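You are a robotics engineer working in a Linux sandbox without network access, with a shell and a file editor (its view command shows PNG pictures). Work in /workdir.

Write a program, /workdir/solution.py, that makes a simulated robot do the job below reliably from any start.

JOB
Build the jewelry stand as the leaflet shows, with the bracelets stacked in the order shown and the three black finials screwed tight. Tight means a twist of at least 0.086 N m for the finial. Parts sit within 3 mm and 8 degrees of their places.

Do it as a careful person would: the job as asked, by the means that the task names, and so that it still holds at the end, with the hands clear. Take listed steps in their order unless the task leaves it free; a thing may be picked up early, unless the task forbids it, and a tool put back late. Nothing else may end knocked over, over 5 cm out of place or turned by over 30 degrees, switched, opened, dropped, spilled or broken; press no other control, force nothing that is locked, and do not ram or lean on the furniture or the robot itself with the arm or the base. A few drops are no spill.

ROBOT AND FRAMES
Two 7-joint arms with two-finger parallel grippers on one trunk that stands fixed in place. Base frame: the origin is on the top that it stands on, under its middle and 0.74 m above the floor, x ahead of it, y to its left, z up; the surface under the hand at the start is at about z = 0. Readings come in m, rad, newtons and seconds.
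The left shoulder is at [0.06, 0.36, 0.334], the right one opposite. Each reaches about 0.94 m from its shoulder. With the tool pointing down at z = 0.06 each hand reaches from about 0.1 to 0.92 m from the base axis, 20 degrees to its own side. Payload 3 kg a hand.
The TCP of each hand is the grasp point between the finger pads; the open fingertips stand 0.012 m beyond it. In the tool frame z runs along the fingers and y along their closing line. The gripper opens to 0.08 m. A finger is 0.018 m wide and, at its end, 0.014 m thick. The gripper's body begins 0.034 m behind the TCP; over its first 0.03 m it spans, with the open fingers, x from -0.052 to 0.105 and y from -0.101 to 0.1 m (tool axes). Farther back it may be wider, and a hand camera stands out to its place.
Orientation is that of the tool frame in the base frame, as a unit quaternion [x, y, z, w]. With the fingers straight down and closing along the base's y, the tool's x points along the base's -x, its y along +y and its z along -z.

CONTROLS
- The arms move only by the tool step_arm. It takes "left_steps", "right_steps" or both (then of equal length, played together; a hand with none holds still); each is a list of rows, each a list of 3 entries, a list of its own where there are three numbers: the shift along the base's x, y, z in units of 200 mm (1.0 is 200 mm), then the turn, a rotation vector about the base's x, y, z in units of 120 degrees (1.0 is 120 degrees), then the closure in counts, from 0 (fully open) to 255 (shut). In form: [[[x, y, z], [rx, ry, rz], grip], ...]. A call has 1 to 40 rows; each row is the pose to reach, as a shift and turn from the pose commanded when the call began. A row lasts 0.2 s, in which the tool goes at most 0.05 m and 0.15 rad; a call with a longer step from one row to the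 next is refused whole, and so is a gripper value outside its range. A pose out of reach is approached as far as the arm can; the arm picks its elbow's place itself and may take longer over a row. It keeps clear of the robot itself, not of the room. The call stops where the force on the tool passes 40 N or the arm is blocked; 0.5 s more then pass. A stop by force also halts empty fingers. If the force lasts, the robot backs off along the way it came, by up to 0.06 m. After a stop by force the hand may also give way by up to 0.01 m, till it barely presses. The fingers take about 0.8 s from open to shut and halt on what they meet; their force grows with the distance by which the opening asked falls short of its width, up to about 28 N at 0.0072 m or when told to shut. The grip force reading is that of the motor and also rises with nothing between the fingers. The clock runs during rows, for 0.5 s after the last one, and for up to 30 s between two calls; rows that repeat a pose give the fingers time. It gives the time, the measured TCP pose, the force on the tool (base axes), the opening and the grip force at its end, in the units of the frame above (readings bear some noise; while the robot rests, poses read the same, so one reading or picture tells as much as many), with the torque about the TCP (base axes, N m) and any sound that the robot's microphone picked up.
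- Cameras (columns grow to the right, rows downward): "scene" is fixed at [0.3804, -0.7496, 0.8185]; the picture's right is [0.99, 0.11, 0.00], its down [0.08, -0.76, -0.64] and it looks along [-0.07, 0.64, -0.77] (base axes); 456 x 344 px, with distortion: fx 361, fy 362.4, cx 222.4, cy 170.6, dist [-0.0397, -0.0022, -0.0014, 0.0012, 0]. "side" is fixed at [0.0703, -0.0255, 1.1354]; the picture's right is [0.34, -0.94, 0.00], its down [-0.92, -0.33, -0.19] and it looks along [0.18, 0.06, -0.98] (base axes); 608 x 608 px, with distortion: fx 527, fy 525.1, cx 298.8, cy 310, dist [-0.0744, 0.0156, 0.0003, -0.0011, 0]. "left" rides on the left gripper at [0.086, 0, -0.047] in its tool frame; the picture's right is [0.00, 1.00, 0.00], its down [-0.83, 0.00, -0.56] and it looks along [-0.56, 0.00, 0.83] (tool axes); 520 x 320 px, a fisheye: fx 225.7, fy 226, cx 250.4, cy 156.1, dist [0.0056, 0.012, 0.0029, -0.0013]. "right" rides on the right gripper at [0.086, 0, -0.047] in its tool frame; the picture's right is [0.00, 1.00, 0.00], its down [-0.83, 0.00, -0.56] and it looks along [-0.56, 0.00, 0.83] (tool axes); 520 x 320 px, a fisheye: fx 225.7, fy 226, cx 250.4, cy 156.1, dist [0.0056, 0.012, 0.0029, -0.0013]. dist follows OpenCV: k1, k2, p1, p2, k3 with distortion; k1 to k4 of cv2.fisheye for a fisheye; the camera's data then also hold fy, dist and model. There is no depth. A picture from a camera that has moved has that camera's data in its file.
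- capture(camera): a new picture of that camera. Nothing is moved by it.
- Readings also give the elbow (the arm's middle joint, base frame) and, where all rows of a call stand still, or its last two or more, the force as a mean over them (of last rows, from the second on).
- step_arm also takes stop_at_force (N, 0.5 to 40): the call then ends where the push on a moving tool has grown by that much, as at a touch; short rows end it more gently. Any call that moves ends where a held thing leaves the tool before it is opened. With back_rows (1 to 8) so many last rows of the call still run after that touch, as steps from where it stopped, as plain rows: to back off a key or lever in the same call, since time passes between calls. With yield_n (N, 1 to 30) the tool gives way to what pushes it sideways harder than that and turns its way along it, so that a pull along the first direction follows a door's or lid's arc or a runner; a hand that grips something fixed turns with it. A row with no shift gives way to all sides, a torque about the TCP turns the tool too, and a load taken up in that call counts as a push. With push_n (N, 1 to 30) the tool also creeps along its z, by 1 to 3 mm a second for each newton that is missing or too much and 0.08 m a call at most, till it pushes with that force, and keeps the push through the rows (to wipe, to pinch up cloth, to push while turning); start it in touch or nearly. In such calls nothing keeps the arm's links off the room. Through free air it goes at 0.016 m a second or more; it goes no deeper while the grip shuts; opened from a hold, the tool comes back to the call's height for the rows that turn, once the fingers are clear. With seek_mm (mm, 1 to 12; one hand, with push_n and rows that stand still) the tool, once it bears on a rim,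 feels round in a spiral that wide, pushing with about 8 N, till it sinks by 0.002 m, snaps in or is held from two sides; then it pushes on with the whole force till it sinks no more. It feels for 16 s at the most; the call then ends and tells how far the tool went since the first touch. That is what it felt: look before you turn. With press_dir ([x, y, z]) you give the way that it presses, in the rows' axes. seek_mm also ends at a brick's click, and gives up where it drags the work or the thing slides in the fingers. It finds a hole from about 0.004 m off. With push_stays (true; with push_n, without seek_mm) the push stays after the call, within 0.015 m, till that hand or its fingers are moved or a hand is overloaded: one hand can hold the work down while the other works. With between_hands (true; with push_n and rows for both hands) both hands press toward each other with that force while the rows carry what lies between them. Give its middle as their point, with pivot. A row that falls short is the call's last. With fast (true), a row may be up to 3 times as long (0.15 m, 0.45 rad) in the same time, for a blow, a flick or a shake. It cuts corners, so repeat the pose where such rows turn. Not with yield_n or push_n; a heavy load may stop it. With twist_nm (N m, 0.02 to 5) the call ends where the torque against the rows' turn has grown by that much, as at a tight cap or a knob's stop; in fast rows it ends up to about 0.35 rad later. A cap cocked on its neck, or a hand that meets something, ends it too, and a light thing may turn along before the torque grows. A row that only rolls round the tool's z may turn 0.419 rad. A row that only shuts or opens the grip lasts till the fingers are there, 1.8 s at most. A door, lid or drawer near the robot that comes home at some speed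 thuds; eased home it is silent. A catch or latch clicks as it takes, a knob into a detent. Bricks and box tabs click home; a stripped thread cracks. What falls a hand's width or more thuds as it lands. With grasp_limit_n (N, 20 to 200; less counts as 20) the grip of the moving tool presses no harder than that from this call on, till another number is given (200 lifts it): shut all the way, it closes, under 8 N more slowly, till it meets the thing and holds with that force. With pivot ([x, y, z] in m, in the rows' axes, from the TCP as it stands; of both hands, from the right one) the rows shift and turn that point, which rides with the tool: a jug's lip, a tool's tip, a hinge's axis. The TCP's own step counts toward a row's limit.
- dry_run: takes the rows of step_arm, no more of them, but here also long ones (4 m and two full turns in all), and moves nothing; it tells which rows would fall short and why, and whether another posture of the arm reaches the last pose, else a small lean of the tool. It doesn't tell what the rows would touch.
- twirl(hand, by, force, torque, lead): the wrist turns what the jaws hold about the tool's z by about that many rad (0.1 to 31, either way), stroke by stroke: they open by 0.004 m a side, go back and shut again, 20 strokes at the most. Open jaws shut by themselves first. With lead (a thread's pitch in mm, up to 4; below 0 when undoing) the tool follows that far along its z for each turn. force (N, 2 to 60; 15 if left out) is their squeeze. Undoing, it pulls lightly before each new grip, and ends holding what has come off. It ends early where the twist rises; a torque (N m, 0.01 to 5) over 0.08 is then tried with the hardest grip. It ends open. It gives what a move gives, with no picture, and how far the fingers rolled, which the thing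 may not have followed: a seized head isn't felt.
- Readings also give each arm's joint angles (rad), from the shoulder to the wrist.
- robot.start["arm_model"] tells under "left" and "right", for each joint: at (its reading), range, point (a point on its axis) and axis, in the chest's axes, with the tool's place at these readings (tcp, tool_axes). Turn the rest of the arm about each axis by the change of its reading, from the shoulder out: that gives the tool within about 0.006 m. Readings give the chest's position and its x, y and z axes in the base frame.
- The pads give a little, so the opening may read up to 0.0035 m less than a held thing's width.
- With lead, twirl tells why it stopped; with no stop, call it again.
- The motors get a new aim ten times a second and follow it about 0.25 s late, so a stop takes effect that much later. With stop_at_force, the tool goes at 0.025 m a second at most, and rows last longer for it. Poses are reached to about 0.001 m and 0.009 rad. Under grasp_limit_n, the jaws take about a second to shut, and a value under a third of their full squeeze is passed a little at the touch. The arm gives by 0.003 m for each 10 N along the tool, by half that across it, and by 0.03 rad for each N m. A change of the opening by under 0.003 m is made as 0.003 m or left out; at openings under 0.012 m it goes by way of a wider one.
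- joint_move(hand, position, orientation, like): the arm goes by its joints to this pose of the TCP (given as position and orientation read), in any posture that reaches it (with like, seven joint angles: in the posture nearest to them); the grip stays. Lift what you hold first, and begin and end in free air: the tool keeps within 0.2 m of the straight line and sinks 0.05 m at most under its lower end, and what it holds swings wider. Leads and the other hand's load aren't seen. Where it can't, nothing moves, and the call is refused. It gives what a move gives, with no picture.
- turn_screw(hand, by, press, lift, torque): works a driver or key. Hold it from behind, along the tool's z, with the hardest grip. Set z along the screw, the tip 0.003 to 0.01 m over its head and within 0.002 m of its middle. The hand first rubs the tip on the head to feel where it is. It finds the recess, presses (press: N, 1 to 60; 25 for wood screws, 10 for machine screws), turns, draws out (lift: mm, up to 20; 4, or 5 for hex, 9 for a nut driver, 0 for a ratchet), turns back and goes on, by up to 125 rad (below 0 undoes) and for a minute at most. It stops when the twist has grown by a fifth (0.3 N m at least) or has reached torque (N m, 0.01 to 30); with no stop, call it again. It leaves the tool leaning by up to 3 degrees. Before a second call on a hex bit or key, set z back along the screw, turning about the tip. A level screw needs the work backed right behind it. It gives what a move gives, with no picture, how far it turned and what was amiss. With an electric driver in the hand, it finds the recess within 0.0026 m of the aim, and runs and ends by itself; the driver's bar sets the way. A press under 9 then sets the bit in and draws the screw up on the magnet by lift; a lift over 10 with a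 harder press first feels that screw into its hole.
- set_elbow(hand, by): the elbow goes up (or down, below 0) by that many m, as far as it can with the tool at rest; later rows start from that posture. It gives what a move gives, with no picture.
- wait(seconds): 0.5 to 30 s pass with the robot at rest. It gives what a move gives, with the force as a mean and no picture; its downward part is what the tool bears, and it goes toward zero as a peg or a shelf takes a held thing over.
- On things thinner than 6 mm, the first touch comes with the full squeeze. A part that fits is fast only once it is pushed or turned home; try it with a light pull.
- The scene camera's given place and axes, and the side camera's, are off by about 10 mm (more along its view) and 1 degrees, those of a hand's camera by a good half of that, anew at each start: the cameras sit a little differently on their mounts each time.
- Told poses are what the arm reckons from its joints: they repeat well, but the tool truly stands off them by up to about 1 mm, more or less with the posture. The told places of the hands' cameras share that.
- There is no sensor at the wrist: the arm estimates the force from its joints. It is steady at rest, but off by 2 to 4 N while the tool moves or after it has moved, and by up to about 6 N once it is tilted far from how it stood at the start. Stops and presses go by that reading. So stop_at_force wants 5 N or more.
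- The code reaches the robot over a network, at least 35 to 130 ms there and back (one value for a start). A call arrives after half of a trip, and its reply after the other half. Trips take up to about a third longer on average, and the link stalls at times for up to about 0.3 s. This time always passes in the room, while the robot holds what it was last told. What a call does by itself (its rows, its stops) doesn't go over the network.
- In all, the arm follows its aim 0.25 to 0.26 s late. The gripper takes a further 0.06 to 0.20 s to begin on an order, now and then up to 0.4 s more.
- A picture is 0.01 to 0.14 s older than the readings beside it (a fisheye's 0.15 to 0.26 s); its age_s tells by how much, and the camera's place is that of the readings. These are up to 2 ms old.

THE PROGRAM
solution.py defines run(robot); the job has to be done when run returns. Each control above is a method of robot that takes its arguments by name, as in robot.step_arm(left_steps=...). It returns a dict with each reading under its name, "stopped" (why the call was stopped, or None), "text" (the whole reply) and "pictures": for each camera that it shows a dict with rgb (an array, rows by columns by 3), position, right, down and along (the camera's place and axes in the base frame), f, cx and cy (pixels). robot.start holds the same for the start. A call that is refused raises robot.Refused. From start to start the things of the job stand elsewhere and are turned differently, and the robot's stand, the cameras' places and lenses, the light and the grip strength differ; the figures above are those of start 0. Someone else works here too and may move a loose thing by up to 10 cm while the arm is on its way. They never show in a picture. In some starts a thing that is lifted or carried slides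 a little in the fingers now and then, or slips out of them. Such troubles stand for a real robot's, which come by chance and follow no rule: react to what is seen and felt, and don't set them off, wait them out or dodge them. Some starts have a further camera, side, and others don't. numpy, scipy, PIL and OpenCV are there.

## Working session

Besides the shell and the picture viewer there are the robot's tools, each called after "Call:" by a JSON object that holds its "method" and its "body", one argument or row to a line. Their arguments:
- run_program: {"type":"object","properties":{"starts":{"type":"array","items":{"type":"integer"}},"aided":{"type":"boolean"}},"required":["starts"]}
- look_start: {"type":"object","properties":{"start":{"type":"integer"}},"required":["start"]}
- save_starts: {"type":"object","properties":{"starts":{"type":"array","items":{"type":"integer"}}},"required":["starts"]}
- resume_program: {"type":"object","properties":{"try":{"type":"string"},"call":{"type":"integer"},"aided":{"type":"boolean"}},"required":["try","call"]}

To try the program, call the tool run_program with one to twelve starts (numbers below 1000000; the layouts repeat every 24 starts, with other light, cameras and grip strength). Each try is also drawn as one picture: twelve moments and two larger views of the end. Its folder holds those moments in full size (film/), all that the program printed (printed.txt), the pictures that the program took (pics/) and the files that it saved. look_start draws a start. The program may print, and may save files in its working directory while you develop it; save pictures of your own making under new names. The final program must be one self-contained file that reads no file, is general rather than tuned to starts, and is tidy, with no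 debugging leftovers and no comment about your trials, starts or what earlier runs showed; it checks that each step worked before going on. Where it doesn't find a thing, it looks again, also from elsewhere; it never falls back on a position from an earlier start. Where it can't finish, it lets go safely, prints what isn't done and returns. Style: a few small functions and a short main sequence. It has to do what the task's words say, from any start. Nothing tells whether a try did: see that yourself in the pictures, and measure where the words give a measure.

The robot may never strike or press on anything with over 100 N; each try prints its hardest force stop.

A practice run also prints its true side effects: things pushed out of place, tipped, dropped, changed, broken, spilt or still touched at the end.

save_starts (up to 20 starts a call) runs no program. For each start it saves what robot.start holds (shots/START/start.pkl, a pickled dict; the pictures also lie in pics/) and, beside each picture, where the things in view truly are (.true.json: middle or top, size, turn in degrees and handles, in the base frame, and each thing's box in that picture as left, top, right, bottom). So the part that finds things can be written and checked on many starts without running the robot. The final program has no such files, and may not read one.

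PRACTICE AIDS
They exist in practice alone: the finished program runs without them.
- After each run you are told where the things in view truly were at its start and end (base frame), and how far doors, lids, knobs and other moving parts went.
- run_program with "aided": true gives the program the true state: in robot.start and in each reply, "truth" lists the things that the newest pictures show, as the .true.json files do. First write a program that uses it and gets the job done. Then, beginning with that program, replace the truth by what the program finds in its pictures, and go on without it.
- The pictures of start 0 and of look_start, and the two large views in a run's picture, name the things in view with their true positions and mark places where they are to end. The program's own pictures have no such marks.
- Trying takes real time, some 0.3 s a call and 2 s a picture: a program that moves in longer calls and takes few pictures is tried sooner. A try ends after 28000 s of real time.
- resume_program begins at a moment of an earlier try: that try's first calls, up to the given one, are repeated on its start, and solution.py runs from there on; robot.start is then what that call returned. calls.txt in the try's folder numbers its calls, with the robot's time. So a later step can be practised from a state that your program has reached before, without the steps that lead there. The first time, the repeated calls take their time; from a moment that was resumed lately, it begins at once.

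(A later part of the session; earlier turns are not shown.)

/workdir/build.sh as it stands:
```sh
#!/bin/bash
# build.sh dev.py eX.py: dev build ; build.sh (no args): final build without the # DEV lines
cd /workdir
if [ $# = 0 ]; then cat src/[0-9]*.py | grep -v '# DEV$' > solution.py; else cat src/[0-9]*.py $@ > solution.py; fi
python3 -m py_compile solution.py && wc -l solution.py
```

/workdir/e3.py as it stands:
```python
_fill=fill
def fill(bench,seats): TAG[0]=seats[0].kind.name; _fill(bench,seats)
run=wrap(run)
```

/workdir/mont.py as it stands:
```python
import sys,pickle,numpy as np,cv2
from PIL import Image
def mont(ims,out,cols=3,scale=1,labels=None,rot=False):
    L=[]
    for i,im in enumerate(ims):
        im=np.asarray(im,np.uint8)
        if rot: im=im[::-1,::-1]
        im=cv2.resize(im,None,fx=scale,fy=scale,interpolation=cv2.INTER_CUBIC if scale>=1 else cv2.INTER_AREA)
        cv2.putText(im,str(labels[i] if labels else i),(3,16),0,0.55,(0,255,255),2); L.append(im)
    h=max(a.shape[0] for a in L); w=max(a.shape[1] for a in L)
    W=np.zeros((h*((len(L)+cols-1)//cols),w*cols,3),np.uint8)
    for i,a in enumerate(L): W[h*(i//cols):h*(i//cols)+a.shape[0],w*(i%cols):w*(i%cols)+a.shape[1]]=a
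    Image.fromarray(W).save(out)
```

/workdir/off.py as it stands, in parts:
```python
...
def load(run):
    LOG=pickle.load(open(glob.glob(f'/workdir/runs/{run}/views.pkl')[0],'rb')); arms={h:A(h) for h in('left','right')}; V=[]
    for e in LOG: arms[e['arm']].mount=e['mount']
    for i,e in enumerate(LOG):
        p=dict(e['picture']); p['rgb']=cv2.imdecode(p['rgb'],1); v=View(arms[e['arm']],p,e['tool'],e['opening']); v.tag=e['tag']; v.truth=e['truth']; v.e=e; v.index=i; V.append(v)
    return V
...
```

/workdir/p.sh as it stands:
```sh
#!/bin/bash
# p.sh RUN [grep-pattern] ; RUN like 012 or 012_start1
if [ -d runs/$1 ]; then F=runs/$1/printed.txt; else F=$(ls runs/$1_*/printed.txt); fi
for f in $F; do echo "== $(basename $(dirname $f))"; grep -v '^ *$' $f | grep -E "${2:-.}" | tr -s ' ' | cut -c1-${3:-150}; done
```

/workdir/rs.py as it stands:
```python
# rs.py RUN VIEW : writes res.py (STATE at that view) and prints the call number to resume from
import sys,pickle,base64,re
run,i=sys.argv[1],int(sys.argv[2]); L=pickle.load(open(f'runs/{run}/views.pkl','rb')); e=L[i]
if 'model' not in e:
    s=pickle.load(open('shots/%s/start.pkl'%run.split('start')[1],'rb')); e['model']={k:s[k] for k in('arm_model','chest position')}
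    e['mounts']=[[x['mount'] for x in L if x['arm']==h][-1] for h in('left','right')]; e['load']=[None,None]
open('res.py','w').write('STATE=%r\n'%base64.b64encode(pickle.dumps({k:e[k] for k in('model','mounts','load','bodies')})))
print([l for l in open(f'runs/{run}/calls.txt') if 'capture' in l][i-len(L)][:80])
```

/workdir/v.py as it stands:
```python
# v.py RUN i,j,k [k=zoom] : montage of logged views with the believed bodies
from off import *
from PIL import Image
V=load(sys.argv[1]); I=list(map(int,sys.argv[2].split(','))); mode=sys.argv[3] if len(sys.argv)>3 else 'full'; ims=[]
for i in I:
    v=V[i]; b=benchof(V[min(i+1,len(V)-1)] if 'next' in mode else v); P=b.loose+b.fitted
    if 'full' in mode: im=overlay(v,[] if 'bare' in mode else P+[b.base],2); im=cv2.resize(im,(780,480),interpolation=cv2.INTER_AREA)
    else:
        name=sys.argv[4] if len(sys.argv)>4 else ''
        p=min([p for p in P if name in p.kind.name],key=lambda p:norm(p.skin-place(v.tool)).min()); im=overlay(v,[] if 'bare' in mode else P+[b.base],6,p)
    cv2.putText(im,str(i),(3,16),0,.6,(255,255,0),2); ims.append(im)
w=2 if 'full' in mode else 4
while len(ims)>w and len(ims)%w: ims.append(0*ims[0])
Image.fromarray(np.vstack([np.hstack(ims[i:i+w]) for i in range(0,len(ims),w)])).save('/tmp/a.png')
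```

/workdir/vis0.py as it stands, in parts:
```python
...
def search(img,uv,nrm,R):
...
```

View /workdir/runs/031_start55/film.png

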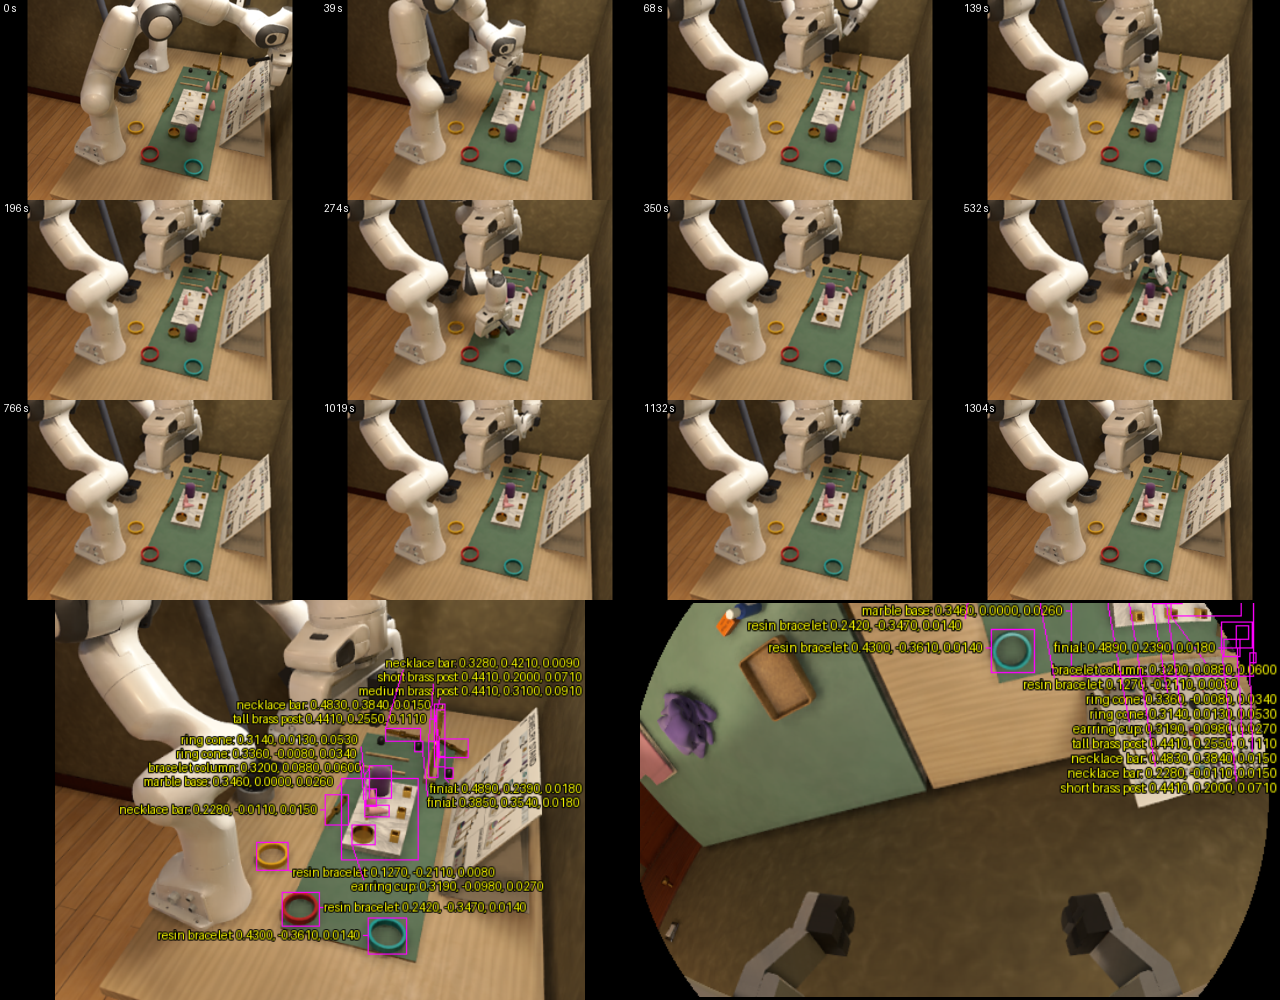

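```bash
cd /workdir; cat > cap.py <<'E'
# cap.py RUN t0 t1 [scale] : captures of a final-build run between two robot times
import sys,glob,numpy as np
from PIL import Image
from mont import mont
run=sys.argv[1]; ims=[];lab=[]
for l in open(f'runs/{run}/calls.txt'):
    n,t,_,c=l.split()[:4]
    if c=='capture' and float(sys.argv[2])<=float(t)<=float(sys.argv[3]):
        f=glob.glob(f'runs/{run}/pics/{int(n)+int(sys.argv[5]) if len(sys.argv)>5 else int(n)+1:03d}_*.png')
        if f: ims.append(np.array(Image.open(f[0]).convert('RGB'))); lab.append(f'{n} t{t}')
print(lab)
mont(ims,'/tmp/a.png',4,float(sys.argv[4]) if len(sys.argv)>4 else .75,lab)
E
grep capture runs/031_start55/calls.txt | awk '{printf "%s:%d ", $1,$2}' | cut -c1-1500; ls runs/031_start55/pics/*.png | sed -n 5,9p
```

```text
6:6 8:8 12:15 15:18 18:21 21:25 24:28 28:36 31:39 34:43 37:46 40:50 43:56 46:59 50:65 53:68 56:71 59:74 62:107 65:110 69:115 74:123 79:129 82:132 89:143 95:153 98:156 102:162 107:170 115:181 118:184 123:190 126:193 129:196 132:199 136:208 139:211 143:215 148:224 153:231 156:234 163:246 169:259 172:262 176:270 181:278 185:286 188:289 201:306 205:312 208:314 215:341 224:354 227:357 232:364 235:367 238:370 241:372 244:405 247:407 255:435 265:453 268:456 273:463 276:467 279:470 282:472 285:506 288:508 293:530 301:542 304:545 309:551 312:554 315:557 318:559 321:591 324:594 329:606 334:614 352:633 355:636 365:647 369:652 372:654 378:662 381:665 385:671 388:674 391:677 394:680 397:690 400:692 406:714 409:718 413:723 416:726 419:729 422:732 428:770 431:773 435:779 438:783 441:785 444:787 447:796 450:798 456:822 459:825 463:830 466:834 469:836 472:839 478:877 481:880 485:886 488:890 491:893 494:895 498:907 501:910 506:916 509:920 513:925 516:929 519:932 522:935 525:944 528:946 534:969 537:972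 541:978 544:982 547:985 550:988 556:1025 559:1029 563:1034 566:1037 569:1042 572:1045 575:1053 578:1056 584:1079 587:1083 591:1089 594:1093 597:1097 600:1101 606:1138 609:1142 613:1147 616:1150 619:1155 622:1157 625:1166 628:1168 634:1193 637:1197 641:1203 644:1206 647:1210 650:1213 656:1251 659:1254 663:1260 666:1263 669:1267 672:1270 676:1281 679:1283 
runs/031_start55/pics/007_left.png
runs/031_start55/pics/009_right.png
runs/031_start55/pics/014_left.png
runs/031_start55/pics/018_left.png
runs/031_start55/pics/021_left.png
```

```bash
cd /workdir; cat runs/031_start55/pics/014_left.json | head -c 600; echo; ls runs/031_start55/pics/*.png | wc -l; grep -c capture runs/031_start55/calls.txt; cat > cap.py <<'E'
# cap.py RUN t0 t1 [scale] : captures of a final-build run between two robot times
import sys,glob,numpy as np
from PIL import Image
from mont import mont
run=sys.argv[1]; ims=[];lab=[]
F=sorted((f for f in glob.glob(f'runs/{run}/pics/*.png') if '/000_' not in f),key=lambda f:int(f.split('/')[-1].split('_')[0]))
for f,(n,t,*_) in zip(F,[l.split() for l in open(f'runs/{run}/calls.txt') if 'capture' in l]):
    if float(sys.argv[2])<=float(t)<=float(sys.argv[3]): ims.append(np.array(Image.open(f).convert('RGB'))); lab.append(f'{n} t{t}')
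mont(ims,'/tmp/a.png',4,float(sys.argv[4]) if len(sys.argv)>4 else .75,lab)
E
python3 cap.py 031_start55 585 656 .9
```

```text
{"position": [0.3468, 0.0043, 0.3288], "right": [0.0033, 1.0, -0.0017], "down": [1.0, -0.0033, 0.0024], "along": [0.0024, -0.0017, -1.0], "f": 225.7, "cx": 250.4, "cy": 156.1, "fy": 226.0, "dist": [0.0056, 0.012, 0.0029, -0.0013], "model": "fisheye", "age_s": 0.23}
175
171
```

View /tmp/a.png

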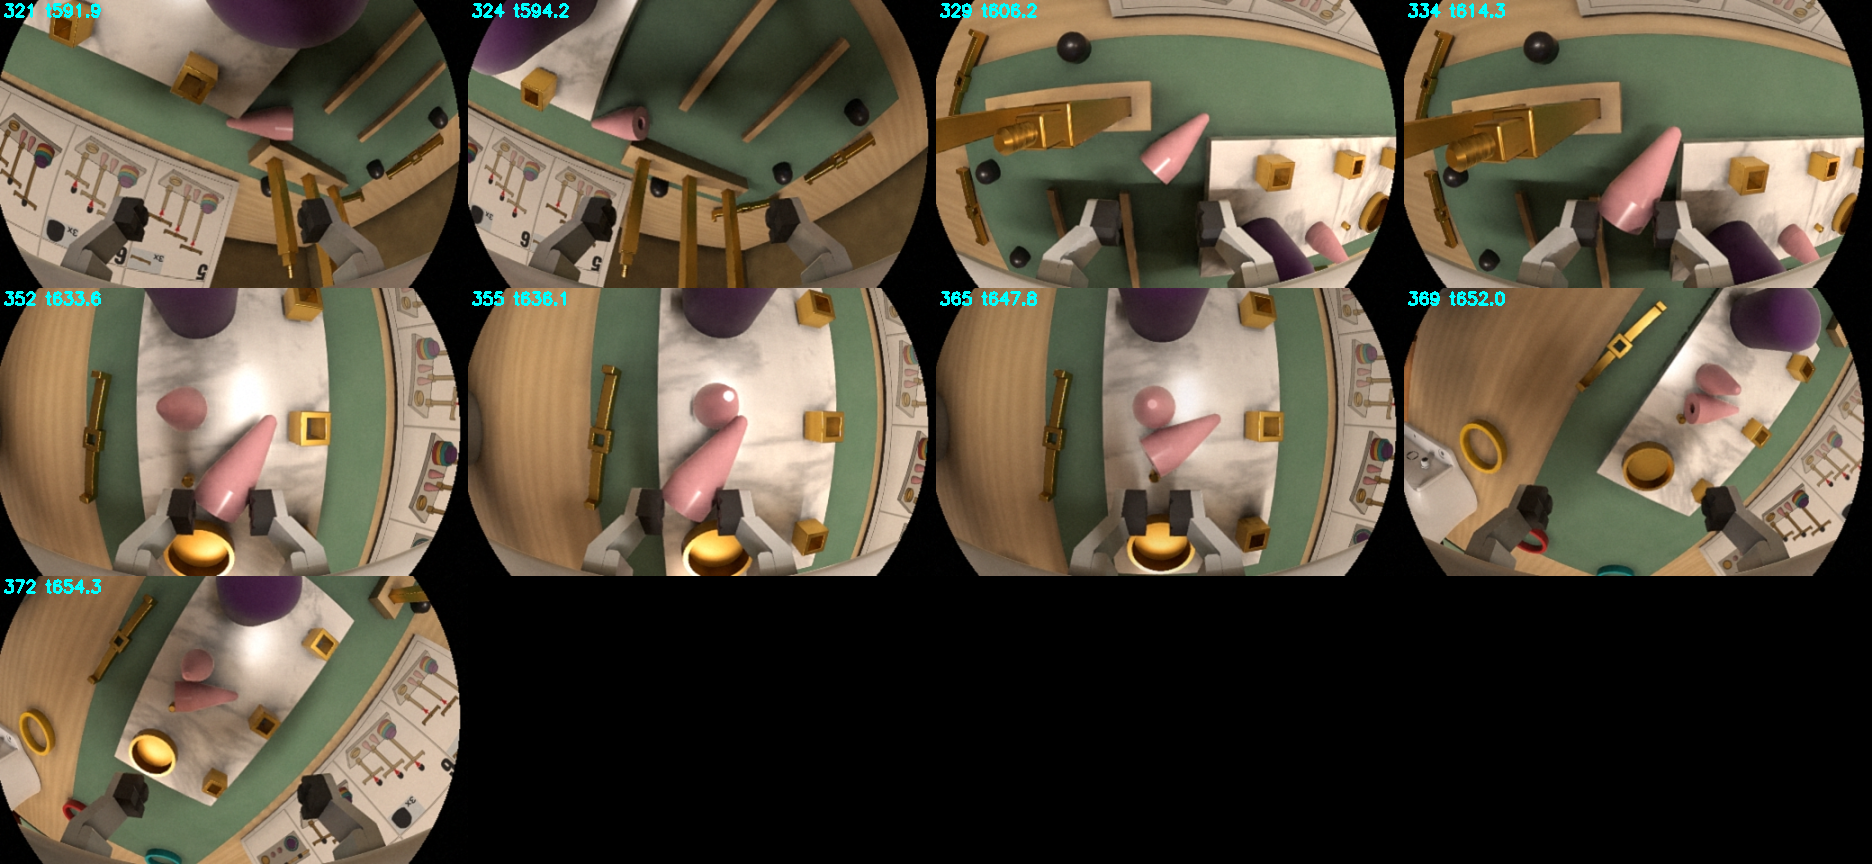

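```bash
cd /workdir; grep capture runs/031_start51/calls.txt | awk '{printf "%s:%d ", $1,$2}' | cut -c560-1100; echo; for f in e4 e5 e7; do echo "-- $f"; cat $f.py; done; cat h1.py | head -20
```

```text
317:486 322:495 326:501 329:504 336:521 340:528 343:530 347:534 352:542 357:548 360:551 367:564 372:570 375:572 379:576 384:585 393:600 396:604 401:610 405:615 408:617 411:621 417:652 420:655 424:662 428:666 431:669 434:671 440:709 443:713 447:718 451:722 454:726 457:729 460:736 463:739 469:748 472:752 476:757 480:761 483:764 486:768 489:776 492:778 498:785 501:788 505:793 508:797 511:800 514:802 517:809 520:812 527:820 530:823 534:829 537:832 540:835 543:838 549:850 552:854 556:859 560:864 563:868 566:871 572:882 575:886 579:892 582:8

-- e4
@wrap
def run(robot):
    bench=Bench(robot); arm=bench.arms[0]; out=[]
    arm.slide(shift(.42,.36,.33)@downward(0),.04)
    for i in range(140):
        az=CHANCE.uniform(-1,.5); yaw=az+CHANCE.uniform(-2.6,2.6); pitch=CHANCE.choice(PITCHES); d=np.array([np.cos(az),np.sin(az),0])
        if np.cos(yaw-az)*pitch<0 and i%4: pitch=-pitch
        P=[shift(np.array([.06,.36,z])+r*d)@downward(yaw,pitch) for r,z in [(.36,.25)]+[(r,.025) for r in np.linspace(.33,.10,39)]]
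        rows=[[(s[:3]/.2).tolist(),(s[3:]/(120*DEG)).tolist(),100] for s in (step_between(arm.tool,p) for p in P)]
        r=robot.dry_run(left_steps=rows); out.append((arm.joints,P,r['text'],yaw-az,pitch))
    pickle.dump(out,open('dry.pkl','wb'))
-- e5
# deliberate drops
DROPS={}
_sw2=Arm.swing
def _sw(self,q):
    if self.load and self.load.kind.name in DROPS:
        f=DROPS.pop(self.load.kind.name)
        if f: _sw2(self,self.joints+f*(q-self.joints))
        print('>>> DROP',self.load.kind.name,self.load.middle/MM,'v%d'%len(LOG))
        self.steps([np.zeros(6)]*3,[min(WIDE,self.opening+.01)]*2+[0])
        print('>>> still held',self.opening)
    return _sw2(self,q)
Arm.swing=_sw
PLAN={1:dict(cone=.2,column=.3,cup=.6,**{'yellow bracelet':.7}),5:dict(cone=.6,column=.6,cup=.3,**{'red bracelet':.8}),8:dict(cone=.9,column=.8,cup=.9,**{'teal bracelet':.5}),
 12:{'tall post':0,'bar':.5,'finial':.3},13:{'medium post':.3,'bar':.2,'finial':.6},14:{'short post':.5,'bar':.8,'finial':0},17:{'tall post':.6,'bar':0,'finial':.5},19:{'bar':.4,'finial':.8}}
@wrap
def run(robot):
    DROPS.update(PLAN[layout(robot)]); low='cone' in DROPS
    bench=Bench(robot); get_bearings(bench)
    for seats in leaflet(bench):
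        n=TAG[0]=seats[0].kind.name
        if low and 'post' in n: break
        if not low and 'bracelet' in n: continue
        fill(bench,seats)
        if n=='finial': break
    print('DONE')
-- e7
@wrap
def run(robot):
    bench=restore(robot); arm=bench.arms[0]; arm.load=None; wide=.031
    def yaw():
        arm.look(); return tr(lambda t:'finial' in t['name'] or 'post' in t['name'])
    print(place(arm.tool),arm.opening,yaw()); start=arm.tool
    for k in range(3): print('ratchet',ratchet(arm,.6,1,wide))
    print(yaw())
    for shut in (0,1):
        for lim in (.05,.1,.15,.2,.3,.4,.5,.7):
            arm.grip(wide); arm.slide(nudged(start,spin(.6))); arm.slide(nudged(start,spin(.5)))
            if shut: arm.grip(0)
            t0=arm.twist; r=arm.steps([spin(-.05*k) for k in range(1,11)],twist_nm=lim)
            print(shut,lim,'turned %.2f'%(.5-turn_between(start,arm.tool)[2]),'before %.2f after %.2f'%(t0,arm.twist),r['left_grip_force'],(r['stopped'] or '')[:110])
    arm.grip(wide); print(yaw())
    r=robot.twirl(hand='left',by=.4,torque=.2,force=60); print(said(r)); arm.read(r); print(yaw())
# truth vs planned / fitted hold
from off import *
import re
def things(v):
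    T=v.truth or []; return T if isinstance(T,list) else T['things']
def truth_near(v,p,r=.03):
    T=[t for t in things(v) if norm(np.array(t['centre'])-p.middle)<r and p.kind.name.split()[-1][:3] in t['name'].replace('dish','cup')]
    return min(T,key=lambda t:norm(np.array(t['centre'])-p.middle)) if T else None
def cases(run):
    V=load(run); out=[]
    L=open(f'runs/{run}/printed.txt').read().split('\n')
    for k,l in enumerate(L):
        m=re.match(r'\s+hold v(\d+)',l)
        if not m: continue
        i=int(m[1]); two='carrier' in L[k+1]; vs=V[i:i+1+two]; e=vs[0].e
        ld=e['load'][e['arm']=='right']; b=benchof(vs[0]); part=b.loose[ld[0]]
        nxt=V[i+len(vs)].e['load'][e['arm']=='right'] if i+len(vs)<len(V) else None
        out.append(dict(run=run,i=i,views=vs,part=part,hold=ld[1],gripped=ld[2],first='gripped' in L[k-1],after=nxt and nxt[1],truth=truth_near(vs[0],part),line=l,bench=b))
    return out
if __name__=='__main__':
```

```bash
cd /workdir; sed -n 379,392p runs/031_start51/calls.txt | tr '\n' ';'; python3 cap.py 031_start51 575 622 .75
```

```text
379 576.7 s capture;380 580.1 s step_arm;381 581.3 s step_arm;382 584.0 s step_arm;383 585.1 s wait;384 585.1 s capture;385 587.0 s joint_move;386 590.6 s joint_move;387 591.5 s step_arm;388 592.3 s step_arm;389 593.0 s step_arm;390 596.6 s joint_move;391 599.5 s joint_move;392 600.5 s wait;
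```

View /tmp/a.png

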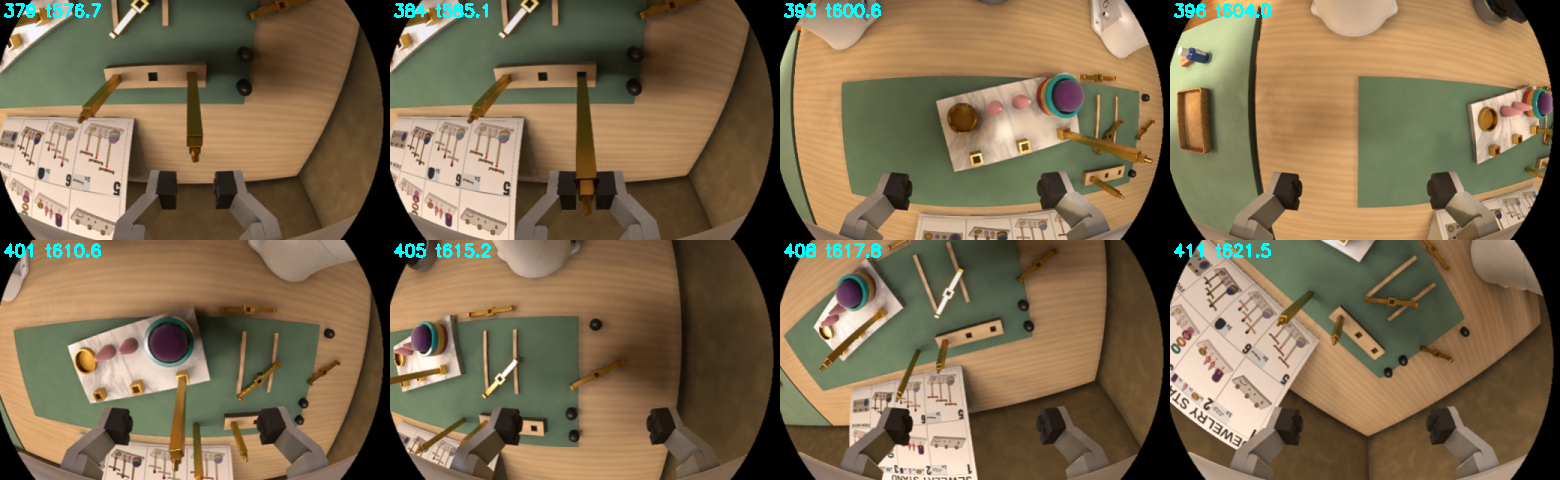

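```bash
cd /workdir; python3 - <<'E'
import glob,re,collections
C=collections.defaultdict(list); n=0
for f in sorted(glob.glob('runs/0[12]*_*/printed.txt')):
    L=[l for l in open(f) if '##' not in l]
    if any('>>> DROP' in l for l in L): continue
    n+=1
    for i,l in enumerate(L):
        m=re.search(r'the ([\w ]+) slipped',l)
        if not m: continue
        k=m[1]; s=''; tr=0
        for j in range(i+1,len(L)):
            if re.match(k+r' (left|right)',L[j]):
                s=(re.search(r'lean ([\d.]+)',L[j+1]) or [0,'-'])[1]; break
        C[k.split()[-1]].append(f'{f[5:8]}/{f[14:-12]}:{s}')
print(n)
for k,v in C.items(): print(k,len(v),*v)
E
grep -h '  settle v' runs/02[4679]_*/printed.txt | awk '{print $4}' | sort -n | awk '{a[NR]=$1} END{print NR, a[1],a[int(NR*.01)+1],a[int(NR*.03)],a[int(NR*.05)],a[int(NR*.1)],a[int(NR*.5)]}'
grep -h '  hover v' runs/02[4679]_*/printed.txt | awk '{print $4}' | sort -n | awk '{a[NR]=$1} END{print NR, a[1],a[int(NR*.01)+1],a[int(NR*.03)],a[int(NR*.05)],a[int(NR*.1)],a[int(NR*.5)]}'
grep -h '  hold v' runs/02[4679]_*/printed.txt | awk '{print $4}' | sort -n | awk '{a[NR]=$1} END{print NR, a[1],a[2],a[3],a[4],a[int(NR*.01)+1],a[int(NR*.03)],a[int(NR*.05)],a[int(NR*.1)],a[int(NR*.5)]}'; ./build.sh dev.py e3.py
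```

```text
76
cup 4 019/3:0.2 024/35:0.4 024/47:1.1 026/26:0.1
bracelet 8 019/3:0.8 021/7:0.4 024/35:1.1 026/25:28.6 026/39:0.6 027/59:- 027/59:1.1 027/66:0.8
finial 8 024/37:89.9 024/41: 024/43:87.3 024/43:86.3 024/43:12.3 024/43:80.8 026/24:2.1 026/28:4.6
column 1 024/47:0.4
bar 6 024/47:3.2 025/47:96.7 026/25:89.0 026/28:3.8 027/65:37.8 027/69:0.8
post 1 027/65:-
705 0.04 0.40 0.50 0.53 0.57 0.72
815 0.00 0.06 0.14 0.19 0.23 0.38
880 0.23 0.51 0.52 0.53 0.58 0.62 0.64 0.67 0.81
1875 solution.py
```

Call:
{"method": "run_program", "body": {
  "starts": [55,51],
  "aided": true
}}

```text
start 55: the program ran to its end; ended at 1183 s after 778 calls; force stops 0; side effects: none; picture: runs/032_start55/film.png
truly, at the start (base frame, m): marble base middle [0.346, 0.0, 0.026], turned -90.0 degrees; bracelet column middle [0.386, -0.198, 0.042], turned 130.0 degrees; resin bracelet middle [0.242, -0.347, 0.014], turned 60.0 degrees; resin bracelet middle [0.127, -0.211, 0.008], turned 59.0 degrees; resin bracelet middle [0.43, -0.361, 0.014], turned -128.0 degrees; ring cone middle [0.402, 0.187, 0.035], turned 14.0 degrees; ring cone middle [0.451, 0.031, 0.035], turned -55.0 degrees; earring cup middle [0.308, -0.198, 0.015], turned 0.0 degrees; tall brass post middle [0.441, 0.255, 0.111], turned -90.0 degrees; necklace bar middle [0.483, 0.384, 0.015], turned -35.0 degrees; medium brass post middle [0.441, 0.31, 0.091], turned -90.0 degrees; necklace bar middle [0.228, -0.011, 0.015], turned -102.0 degrees; short brass post middle [0.441, 0.2, 0.071], turned -90.0 degrees; necklace bar middle [0.328, 0.421, 0.009], turned 173.0 degrees; finial middle [0.489, 0.239, 0.018], turned 67.0 degrees; finial middle [0.385, 0.354, 0.018], turned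 -159.0 degrees
truly, at the end (base frame, m): marble base middle [0.346, 0.0, 0.026], turned -90.0 degrees; bracelet column middle [0.319, 0.088, 0.06], turned -175.0 degrees; resin bracelet middle [0.242, -0.347, 0.014], turned 60.0 degrees; resin bracelet middle [0.127, -0.211, 0.008], turned 59.0 degrees; resin bracelet middle [0.43, -0.361, 0.014], turned -128.0 degrees; ring cone middle [0.31, -0.029, 0.058], turned 122.0 degrees; ring cone middle [0.366, -0.251, 0.016], turned 94.0 degrees; earring cup middle [0.319, -0.098, 0.027], turned 15.0 degrees; tall brass post middle [0.441, 0.255, 0.111], turned -90.0 degrees; necklace bar middle [0.483, 0.384, 0.015], turned -35.0 degrees; medium brass post middle [0.441, 0.31, 0.091], turned -90.0 degrees; necklace bar middle [0.228, -0.011, 0.015], turned -102.0 degrees; short brass post middle [0.441, 0.2, 0.071], turned -90.0 degrees; necklace bar middle [0.328, 0.421, 0.009], turned 173.0 degrees; finial middle [0.489, 0.239, 0.018], turned 67.0 degrees; finial middle [0.385, 0.354, 0.018], turned -159.0 degrees

start 51: the program ran to its end; ended at 1673 s after 968 calls; force stops 0; side effects: none; picture: runs/032_start51/film.png
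truly, at the start (base frame, m): marble base middle [0.3, 0.041, 0.026], turned -76.0 degrees; bracelet column middle [0.394, -0.161, 0.042], turned 121.0 degrees; resin bracelet middle [0.181, -0.235, 0.011], turned -59.0 degrees; resin bracelet middle [0.286, -0.165, 0.014], turned -90.0 degrees; resin bracelet middle [0.337, -0.376, 0.012], turned -96.0 degrees; ring cone middle [0.473, 0.143, 0.035], turned -136.0 degrees; ring cone middle [0.46, 0.064, 0.035], turned -112.0 degrees; earring cup middle [0.464, -0.025, 0.015], turned -90.0 degrees; tall brass post middle [0.441, 0.305, 0.111], turned -90.0 degrees; necklace bar middle [0.329, 0.485, 0.013], turned -64.0 degrees; medium brass post middle [0.441, 0.36, 0.091], turned -90.0 degrees; necklace bar middle [0.339, 0.294, 0.023], turned 134.0 degrees; short brass post middle [0.441, 0.25, 0.071], turned -90.0 degrees; necklace bar middle [0.199, 0.263, 0.009], turned -86.0 degrees; finial middle [0.409, 0.437, 0.018], turned 40.0 degrees; finial middle [0.461, 0.442, 0.018], turned -85.0 degrees
truly, at the end (base frame, m): marble base middle [0.3, 0.041, 0.026], turned -76.0 degrees; bracelet column middle [0.254, 0.12, 0.06], turned -18.0 degrees; resin bracelet middle [0.254, 0.12, 0.032], turned 23.0 degrees; resin bracelet middle [0.254, 0.12, 0.048], turned -62.0 degrees; resin bracelet middle [0.254, 0.121, 0.064], turned -33.0 degrees; ring cone middle [0.266, 0.045, 0.053], turned 179.0 degrees; ring cone middle [0.278, -0.002, 0.053], turned 171.0 degrees; earring cup middle [0.297, -0.06, 0.027], turned -30.0 degrees; tall brass post middle [0.325, 0.14, 0.128], turned -165.0 degrees; necklace bar middle [0.347, 0.052, 0.183], turned -76.0 degrees; medium brass post middle [0.347, 0.053,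 0.108], turned 15.0 degrees; necklace bar middle [0.369, -0.035, 0.143], turned 103.0 degrees; short brass post middle [0.369, -0.035, 0.088], turned 16.0 degrees; necklace bar middle [0.325, 0.14, 0.223], turned 104.0 degrees; finial middle [0.325, 0.14, 0.235], turned -110.0 degrees; finial middle [0.369, -0.035, 0.155], turned 162.0 degrees
```

```bash
cd /workdir; ./p.sh 032_start55 . 135 | grep -v 'carrier\|base gain\|stock' | sed -n 4,110p
```

```text
leaflet 0.80 [157.98 1.99 0.01 -0. -0.04 0.24]
cone left [451.16 31.55 34.71]
 settle v18 fit 0.90 lean 0.1 off flat 1.3 [450.44 31.66 36.22]
 hover v20 sure 0.59 pitch -0
 gripped [-0.48 0.82 0.3 0.02 -0.11 0.04] [-0.4 -0.3 -0.1] 0.0266 True
 hold v21 fit 0.65 alt 0.57 w 26.6 [ 0.41 0.42 -1.87 0.25 0.05 -0. ] 
Trying again: the cone slipped out of the fingers.
cone right [338.07 11.3 58.99]
 settle v28 fit 0.54 lean 109.3 off flat 60.9 [327.15 16.01 37.98]
 hover v30 sure 0.12 pitch -29
 gripped [-0.23 -0.68 0.03 -0.4 -0.03 0.12] [-1. -2.5 0.9] 0.026 False
Trying again: the cone slipped out of the fingers.
 ## left step_arm t176 v31 left joints allow a turn about the tool's z of: [5.061, -2.967] | stopped in row 1 (right hand): the held th
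column right [ 387.37 -198.07 40.25]
 settle v37 fit 0.65 lean 0.2 off flat 0.9 [ 385.42 -198.61 41.27]
 hover v39 sure 0.24 pitch -0
 gripped [-0.23 -0.3 -0.5 -0.05 -0.1 0.14] [0.4 0.4 0.8] 0.054 True
 hold v40 fit 0.79 alt 0.73 w 54.0 [ 0.39 -0.31 -0.64 0.22 -0.03 0. ] 
 hold v41 fit 0.87 alt 0.81 w 54.0 [ 0.32 -0.38 -0.6 0.37 0.05 -0.01] 
 peck left 27.1 [-0.1 -0.2 0.2] [-0.18 -0.7 27.07 -0. -0.24 0.04]
 peck left 27.2 [-0.1 0.6 0.9] [-0.3 -1.05 27.17 0.06 -0.09 0.04]
 peck left 27.3 [-0.6 1.1 0.7] [-0.89 -0.65 27.27 0.11 -0.2 0.04]
 peck left 27.5 [-0.1 0. 1.3] [-0.34 0.23 27.47 0.06 -0.09 0.04]
 peck left 26.7 [ 0.2 -0.2 1.4] [ 0.67 -0.69 26.67 0.41 -0.32 0.14]
 peck left 27.0 [ 0. 0. -0.1] [ 0.04 -0.66 26.97 0.11 -0.2 0.15]
 hold v43 fit 0.86 alt 0.81 w 54.0 [-0.31 -0.34 -0.49 0.33 -0.41 -0. ] 
 peck left 20.7 [-0.3 0.4 1.7] [ 0.07 0.29 20.73 0.29 0.09 0.16]
 peck left 21.9 [-0.4 -1.1 0.6] [ 0.24 0.58 21.93 -0.36 0.51 0.06]
 peck left 22.2 [-0.5 -0.1 1.6] [ 0.35 1.12 22.23 0.06 0.48 0.06]
 peck left 21.9 [-1.2 -0.1 0.7] [ 0.14 -1.03 21.93 -0.44 0.19 0.16]
 peck left 21.8 [-0.4 -0.4 1.9] [ 0.28 -0.14 21.83 -0.18 0.21 0.16]
 peck left 21.7 [-0.5 -0.6 0.2] [ 0.19 0.23 21.73 -0.18 0.21 0.16]
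 peck left 21.3 [-0.6 0.1 1.3] [ 0.9 1. 21.33 -0.18 0.21 0.16]
 peck left 20.8 [ 0.9 -0.1 1.6] [ 0.62 0.25 20.83 0.13 0.13 0.16]
 peck left 21.1 [-0.2 0.8 0.7] [-0.68 0.55 21.13 -0.14 0.37 0.26]
 peck left 21.2 [-0.4 0. 1.6] [ 0.45 0.97 21.23 0.12 0.38 0.26]
 hold v45 fit 0.30 alt 0.57 w 53.9 [-11.27 -0.16 -2.73 0.21 -14.39 -0.02] SLID
 set down [ 405.28 -223.6 47.44] lean 14 4.10976304999712
column right [ 405.28 -223.6 42. ]
 settle v46 fit 0.62 lean 0.3 off flat 1.6 [ 399.84 -215.36 40.6 ]
 hover v48 sure 0.31 pitch 0
 gripped [ 0.25 -0.02 0.2 -0. 0. -0.06] [-0.5 1.1 1.1] 0.053 True
 hold v49 fit 0.88 alt 0.84 w 53.0 [ 0.22 -0.04 -0.35 0.06 -0.1 0. ] 
 hold v50 fit 0.79 alt 0.72 w 52.9 [ 0.17 -0.07 -0.15 0.07 -0.14 -0. ] 
 peck left 27.1 [-1.6 -0.5 1.9] [-0.11 0.32 27.06 0.2 -0.05 0.14]
 peck left 27.2 [-0.9 0.5 1.3] [-0.01 0.02 27.16 0.2 -0.05 0.14]
 peck left 27.0 [-0.2 0.8 -0.7] [ 0.11 -0.26 26.96 0.52 -0.04 0.14]
 peck left 26.8 [0.5 1.1 1.5] [ 0.13 0.47 26.77 0.28 0.36 0.14]
 peck left 25.3 [ 0.6 -0.3 1.7] [ 0.05 -0.43 25.27 0.28 0.36 0.14]
 peck left 24.9 [ 1.4 -0.7 0. ] [-0.07 0.14 24.87 0.28 0.36 0.14]
 hold v52 fit 0.87 alt 0.82 w 52.9 [-0. -0.12 -0.24 0.11 -0.23 0. ] 
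 peck left 22.2 [ 0.2 -1.3 2.4] [ 0.31 0.34 22.16 0.28 -0.04 -0.09]
 peck left 22.3 [ 0. -1.1 0. ] [ 0.31 0.34 22.26 0.28 -0.04 -0.09]
 peck left 22.7 [-0.9 -1.3 1.1] [ 0.8 -0.05 22.66 0.28 -0.04 -0.09]
 peck left 21.8 [-1.1 0.8 3.1] [ 1.05 -0.42 21.76 0.28 -0.04 -0.09]
 peck left 20.8 [-1.4 0.3 -0.7] [-0.19 0.48 20.76 0.28 -0.04 -0.09]
 peck left 19.3 [-1.9 0.1 -0.2] [-0.08 0.15 19.26 0.28 -0.04 -0.09]
 peck left 17.9 [ 0.2 -0.6 0.7] [-0.37 0.12 17.86 0.28 -0.04 -0.09]
 peck left 17.5 [0.2 0.9 0.5] [ 0.89 -0.27 17.46 0.28 -0.04 -0.09]
 peck left 17.6 [-0.4 -0.4 1.9] [ 0.17 0.23 17.56 0.28 -0.04 -0.09]
 peck left 17.2 [-1.6 1.3 -0.3] [-0.18 0.46 17.16 0.28 -0.04 -0.09]
 hold v54 fit 0.77 alt 0.73 w 52.9 [ 0.03 -0.11 -0.33 0.1 -0.22 0. ] 
 set down [ 406.98 -224.76 42.43] lean 0 0.21993311350569644
column right [ 406.98 -224.76 42. ]
 settle v55 fit 0.63 lean 0.9 off flat 1.6 [ 407.09 -224.6 40.92]
 hover v57 sure 0.37 pitch 0
 gripped [-0.24 -0.03 0.3 -0.13 0.1 -0.31] [-0.7 -1.4 0.6] 0.0539 True
 hold v58 fit 0.82 alt 0.76 w 53.9 [-0. -0.04 -0.17 0.05 0.04 0. ] 
 hold v59 fit 0.79 alt 0.74 w 53.9 [ 0. -0.06 -0.26 0.03 0.09 0. ] 
 peck left 17.3 [-1. 0.4 0.7] [ 0.24 0.5 17.33 -0.07 -0.01 -0.18]
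 peck left 17.9 [ 0.3 -1. 0.5] [ 1.14 0.7 17.93 -0.07 -0.01 -0.18]
 peck left 17.1 [0.5 0.8 0.2] [-0.01 0.53 17.13 0.01 0.07 -0.18]
 peck left 0.4 [ 0.3 -0.5 1.7] [ 0.53 -0.65 0.43 0.01 0.07 -0.18]
 seated v61 sure 0.46 [-0.14 -0.03 0.31 -0.17 -0.17 0.51] column(320,88,60 y161 t0)
cup right [ 309.41 -198.83 14.81]
 settle v62 fit 0.63 lean 0.7 off flat 1.0 [ 308.3 -198.56 15.67]
 hover v64 sure 0.46 pitch 12
 gripped [ 0.4 0.02 0.9 0.05 -0.12 0.1 ] [-1.3 1.2 1. ] 0.053 True
 hold v65 fit 0.67 alt 0.61 w 53.0 [-0.01 -0.02 -0.93 0.03 -0.02 0.01] 
 hold v66 fit 0.73 alt 0.67 w 53.0 [-0.18 -0.02 -0.9 -0.07 -0.12 -0.01] 
 peck left 0.9 [-0.3 0.1 1.5] [0.51 0.18 0.87 0.16 0.2 0.01]
 seated v68 sure 0.54 [ 0.55 0.27 0.62 0.33 -0.05 0.02] cup(319,-98,27 y15 t0)
cone left [400.72 187.38 34.81]
 settle v69 fit 0.89 lean 0.4 off flat 1.2 [400.57 187.53 36.1 ]
 hover v71 sure 0.47 pitch -24
 gripped [ 0.13 0.13 0.43 0.15 -0.35 0.14] [ 0.4 0.5 -0.1] 0.0264 True
 hold v72 fit 0.87 alt 0.66 w 26.4 [-0.97 0.03 -0.15 -0.22 0.01 0.1 ] 
Trying again: the cone slipped out of the fingers.
cone right [507.04 101.73 39.73]
 settle v79 fit 0.49 lean 0.8 off flat 0.7 [505.98 99.7 34.55]
 hover v81 sure 0.20 pitch -12
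 gripped [ 0.04 0.68 -0.3 -0.18 -0.29 -0.1 ] [0.1 1.2 0.2] 0.0266 True
 hold v82 fit 0.37 alt 0.41 w 26.6 [ 5.39 -0.56 -2.05 -0.08 19.32 0.03] SLID
 hold v83 fit 0.48 alt 0.33 w 26.6 [-0.51 0.11 0.4 -0.06 0.09 0.03] 
 peck left 13.1 [-0.9 1.6 -0.1] [ 0.27 0.55 13.07 -0.22 -0.02 0.01]
 peck left 12.9 [-0.2 1.5 0.7] [-0.53 1.15 12.87 -0.22 -0.02 0.01]
 peck left 12.6 [-0.9 1.5 1.4] [-1.21 0.41 12.57 -0.22 -0.02 0.01]
 peck left 12.4 [-0.6 1.9 0.8] [-0.47 0.33 12.37 -0.22 -0.02 0.01]
 peck left 13.1 [-2.3 1.8 1.2] [ 0.15 0.24 13.07 -0.22 -0.02 0.01]
 peck left 13.3 [-1.5 1.6 -0.5] [ 0.53 -0. 13.27 -0.22 -0.02 0.01]
 hold v85 fit 0.62 alt 0.43 w 26.6 [ 1. -0.04 -1.55 -0.06 0.23 0.03] 
 peck left 5.8 [-0.1 1.6 1.1] [-0.52 0.46 5.82 0.15 0.06 -0.1 ]
 seated v87 sure 0.14 [-0.12 -2.69 1.4 0.68 -1.59 -0.18] 
cone left [331.23 115.63 56.81]
 settle v88 fit 0.68 lean 6.1 off flat 4.2 [338.61 101.15 50.97]
Trying again: the cone cannot be gripped where it lies.
Trying again: no cone is in sight and within reach.
```

```bash
cd /workdir; python3 - <<'E'
import pickle,numpy as np
L=pickle.load(open('runs/032_start55/views.pkl','rb')); last=None
for i,e in enumerate(L):
    s=[(np.round(np.array(t['centre'])*1000).astype(int).tolist(),t['tilt']) for t in e['truth'] or [] if 'cone' in t['name']]
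    if len(s)==2 and (last is None or max(abs(np.subtract(a[0],b[0])).max() for a,b in zip(s,last))>2): print(i,s); last=s
E
./p.sh 032_start55 . 135 | grep -v 'carrier\|base gain\|stock\|peck' | tail -22;  ./p.sh 032_start51 'Trying' 135; python3 v.py 032_start55 28,30,41,79,82,87
```

```text
0 [([402, 187, 35], 0), ([451, 31, 35], 0)]
21 [([402, 187, 35], 0), ([451, 32, 90], 1)]
22 [([402, 187, 35], 0), ([328, 18, 34], 103)]
31 [([402, 187, 35], 0), ([334, 99, 34], 103)]
45 [([402, 187, 35], 0), ([333, 102, 34], 103)]
52 [([402, 187, 35], 0), ([334, 105, 34], 103)]
54 [([402, 187, 35], 0), ([339, 116, 34], 103)]
61 [([402, 187, 35], 0), ([344, 121, 34], 103)]
72 [([379, 180, 83], 0), ([344, 121, 34], 103)]
73 [([517, 101, 30], 44), ([344, 121, 34], 103)]
82 [([516, 101, 85], 44), ([344, 121, 34], 103)]
83 [([292, -34, 77], 25), ([344, 121, 34], 103)]
84 [([330, -24, 77], 25), ([344, 121, 34], 103)]
85 [([292, -37, 78], 21), ([344, 121, 34], 103)]
86 [([331, -25, 78], 20), ([344, 121, 34], 103)]
87 [([311, -29, 58], 17), ([344, 121, 34], 103)]
105 [([310, -29, 58], 17), ([339, 142, 85], 105)]
106 [([310, -29, 58], 17), ([366, 461, 524], 121)]
108 [([310, -29, 58], 17), ([313, 100, 244], 159)]
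109 [([310, -29, 58], 17), ([309, 401, 294], 159)]
110 [([310, -29, 58], 17), ([380, 321, 302], 130)]
111 [([310, -29, 58], 17), ([379, 190, 302], 130)]
112 [([310, -29, 58], 17), ([288, -222, 55], 101)]
113 [([310, -29, 58], 17), ([288, -224, 16], 103)]
116 [([310, -29, 58], 17), ([269, -215, 67], 103)]
117 [([310, -29, 58], 17), ([357, -226, 76], 37)]
118 [([310, -29, 58], 17), ([337, -248, 16], 103)]
129 [([310, -29, 58], 17), ([337, -248, 70], 104)]
130 [([310, -29, 58], 17), ([381, -250, 69], 71)]
131 [([310, -29, 58], 17), ([374, -260, 16], 103)]
150 [([310, -29, 58], 17), ([374, -260, 71], 104)]
151 [([310, -29, 58], 17), ([381, -251, 72], 59)]
cone right [ 344.22 -235.17 34.76]
 settle v126 fit 0.73 lean 104.3 off flat 62.2 [ 337.62 -248.08 16.86]
 hover v128 sure 0.56 pitch 12
 gripped [ 0.2 0.07 0.28 -0.33 -0.07 -0.05] [-0.5 0.5 1. ] 0.0239 False
 hold v129 fit 0.69 alt 0.65 w 23.9 [-1.39 0.23 0.36 -0.03 0.19 0.06] 
 hold v130 fit 0.74 alt 0.66 w 23.9 [-0.53 -0. -0.58 -0.12 0.05 0.25] 
 set down [ 381.8 -250.76 28.65] lean 72 -0.6939900237463922
cone right [ 381.8 -250.76 28.65]
 settle v131 fit 0.30 lean 94.6 off flat 57.0 [ 383.26 -253.5 17.81]
Trying again: the cone is not where it was.
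cone right [ 387.13 -255.15 41.97]
 settle v139 fit 0.32 lean 5.5 off flat 3.1 [ 389.26 -254.01 34.86]
Trying again: the cone is not where it was.
cone right [ 369.81 -267.84 43.95]
 settle v147 fit 0.75 lean 105.0 off flat 63.5 [ 374.55 -260.03 15.82]
 hover v149 sure 0.38 pitch -0
 gripped [ 0.55 -0.07 -0.3 -0.21 0.42 0.02] [-1.2 0.1 0. ] 0.0241 False
 hold v150 fit 0.88 alt 0.81 w 24.1 [-0.49 0.02 0.01 -0.06 0.28 0.2 ] 
 hold v151 fit 0.85 alt 0.80 w 24.1 [-0.93 0.19 0.01 -0.02 -0.08 0.08] 
 set down [ 382.12 -249.87 31.41] lean 62 -0.3447812712865442
Not done: the cone could not be fitted. Still to be fitted: cone, red bracelet, yellow bracelet, teal bracelet, tall post, medium post,
real 1163 s cpu 202 s views 152
== 032_start51
Trying again: the cone slipped out of the fingers.
Trying again: the column slipped out of the fingers.
Trying again: the bar slipped out of the fingers.
```

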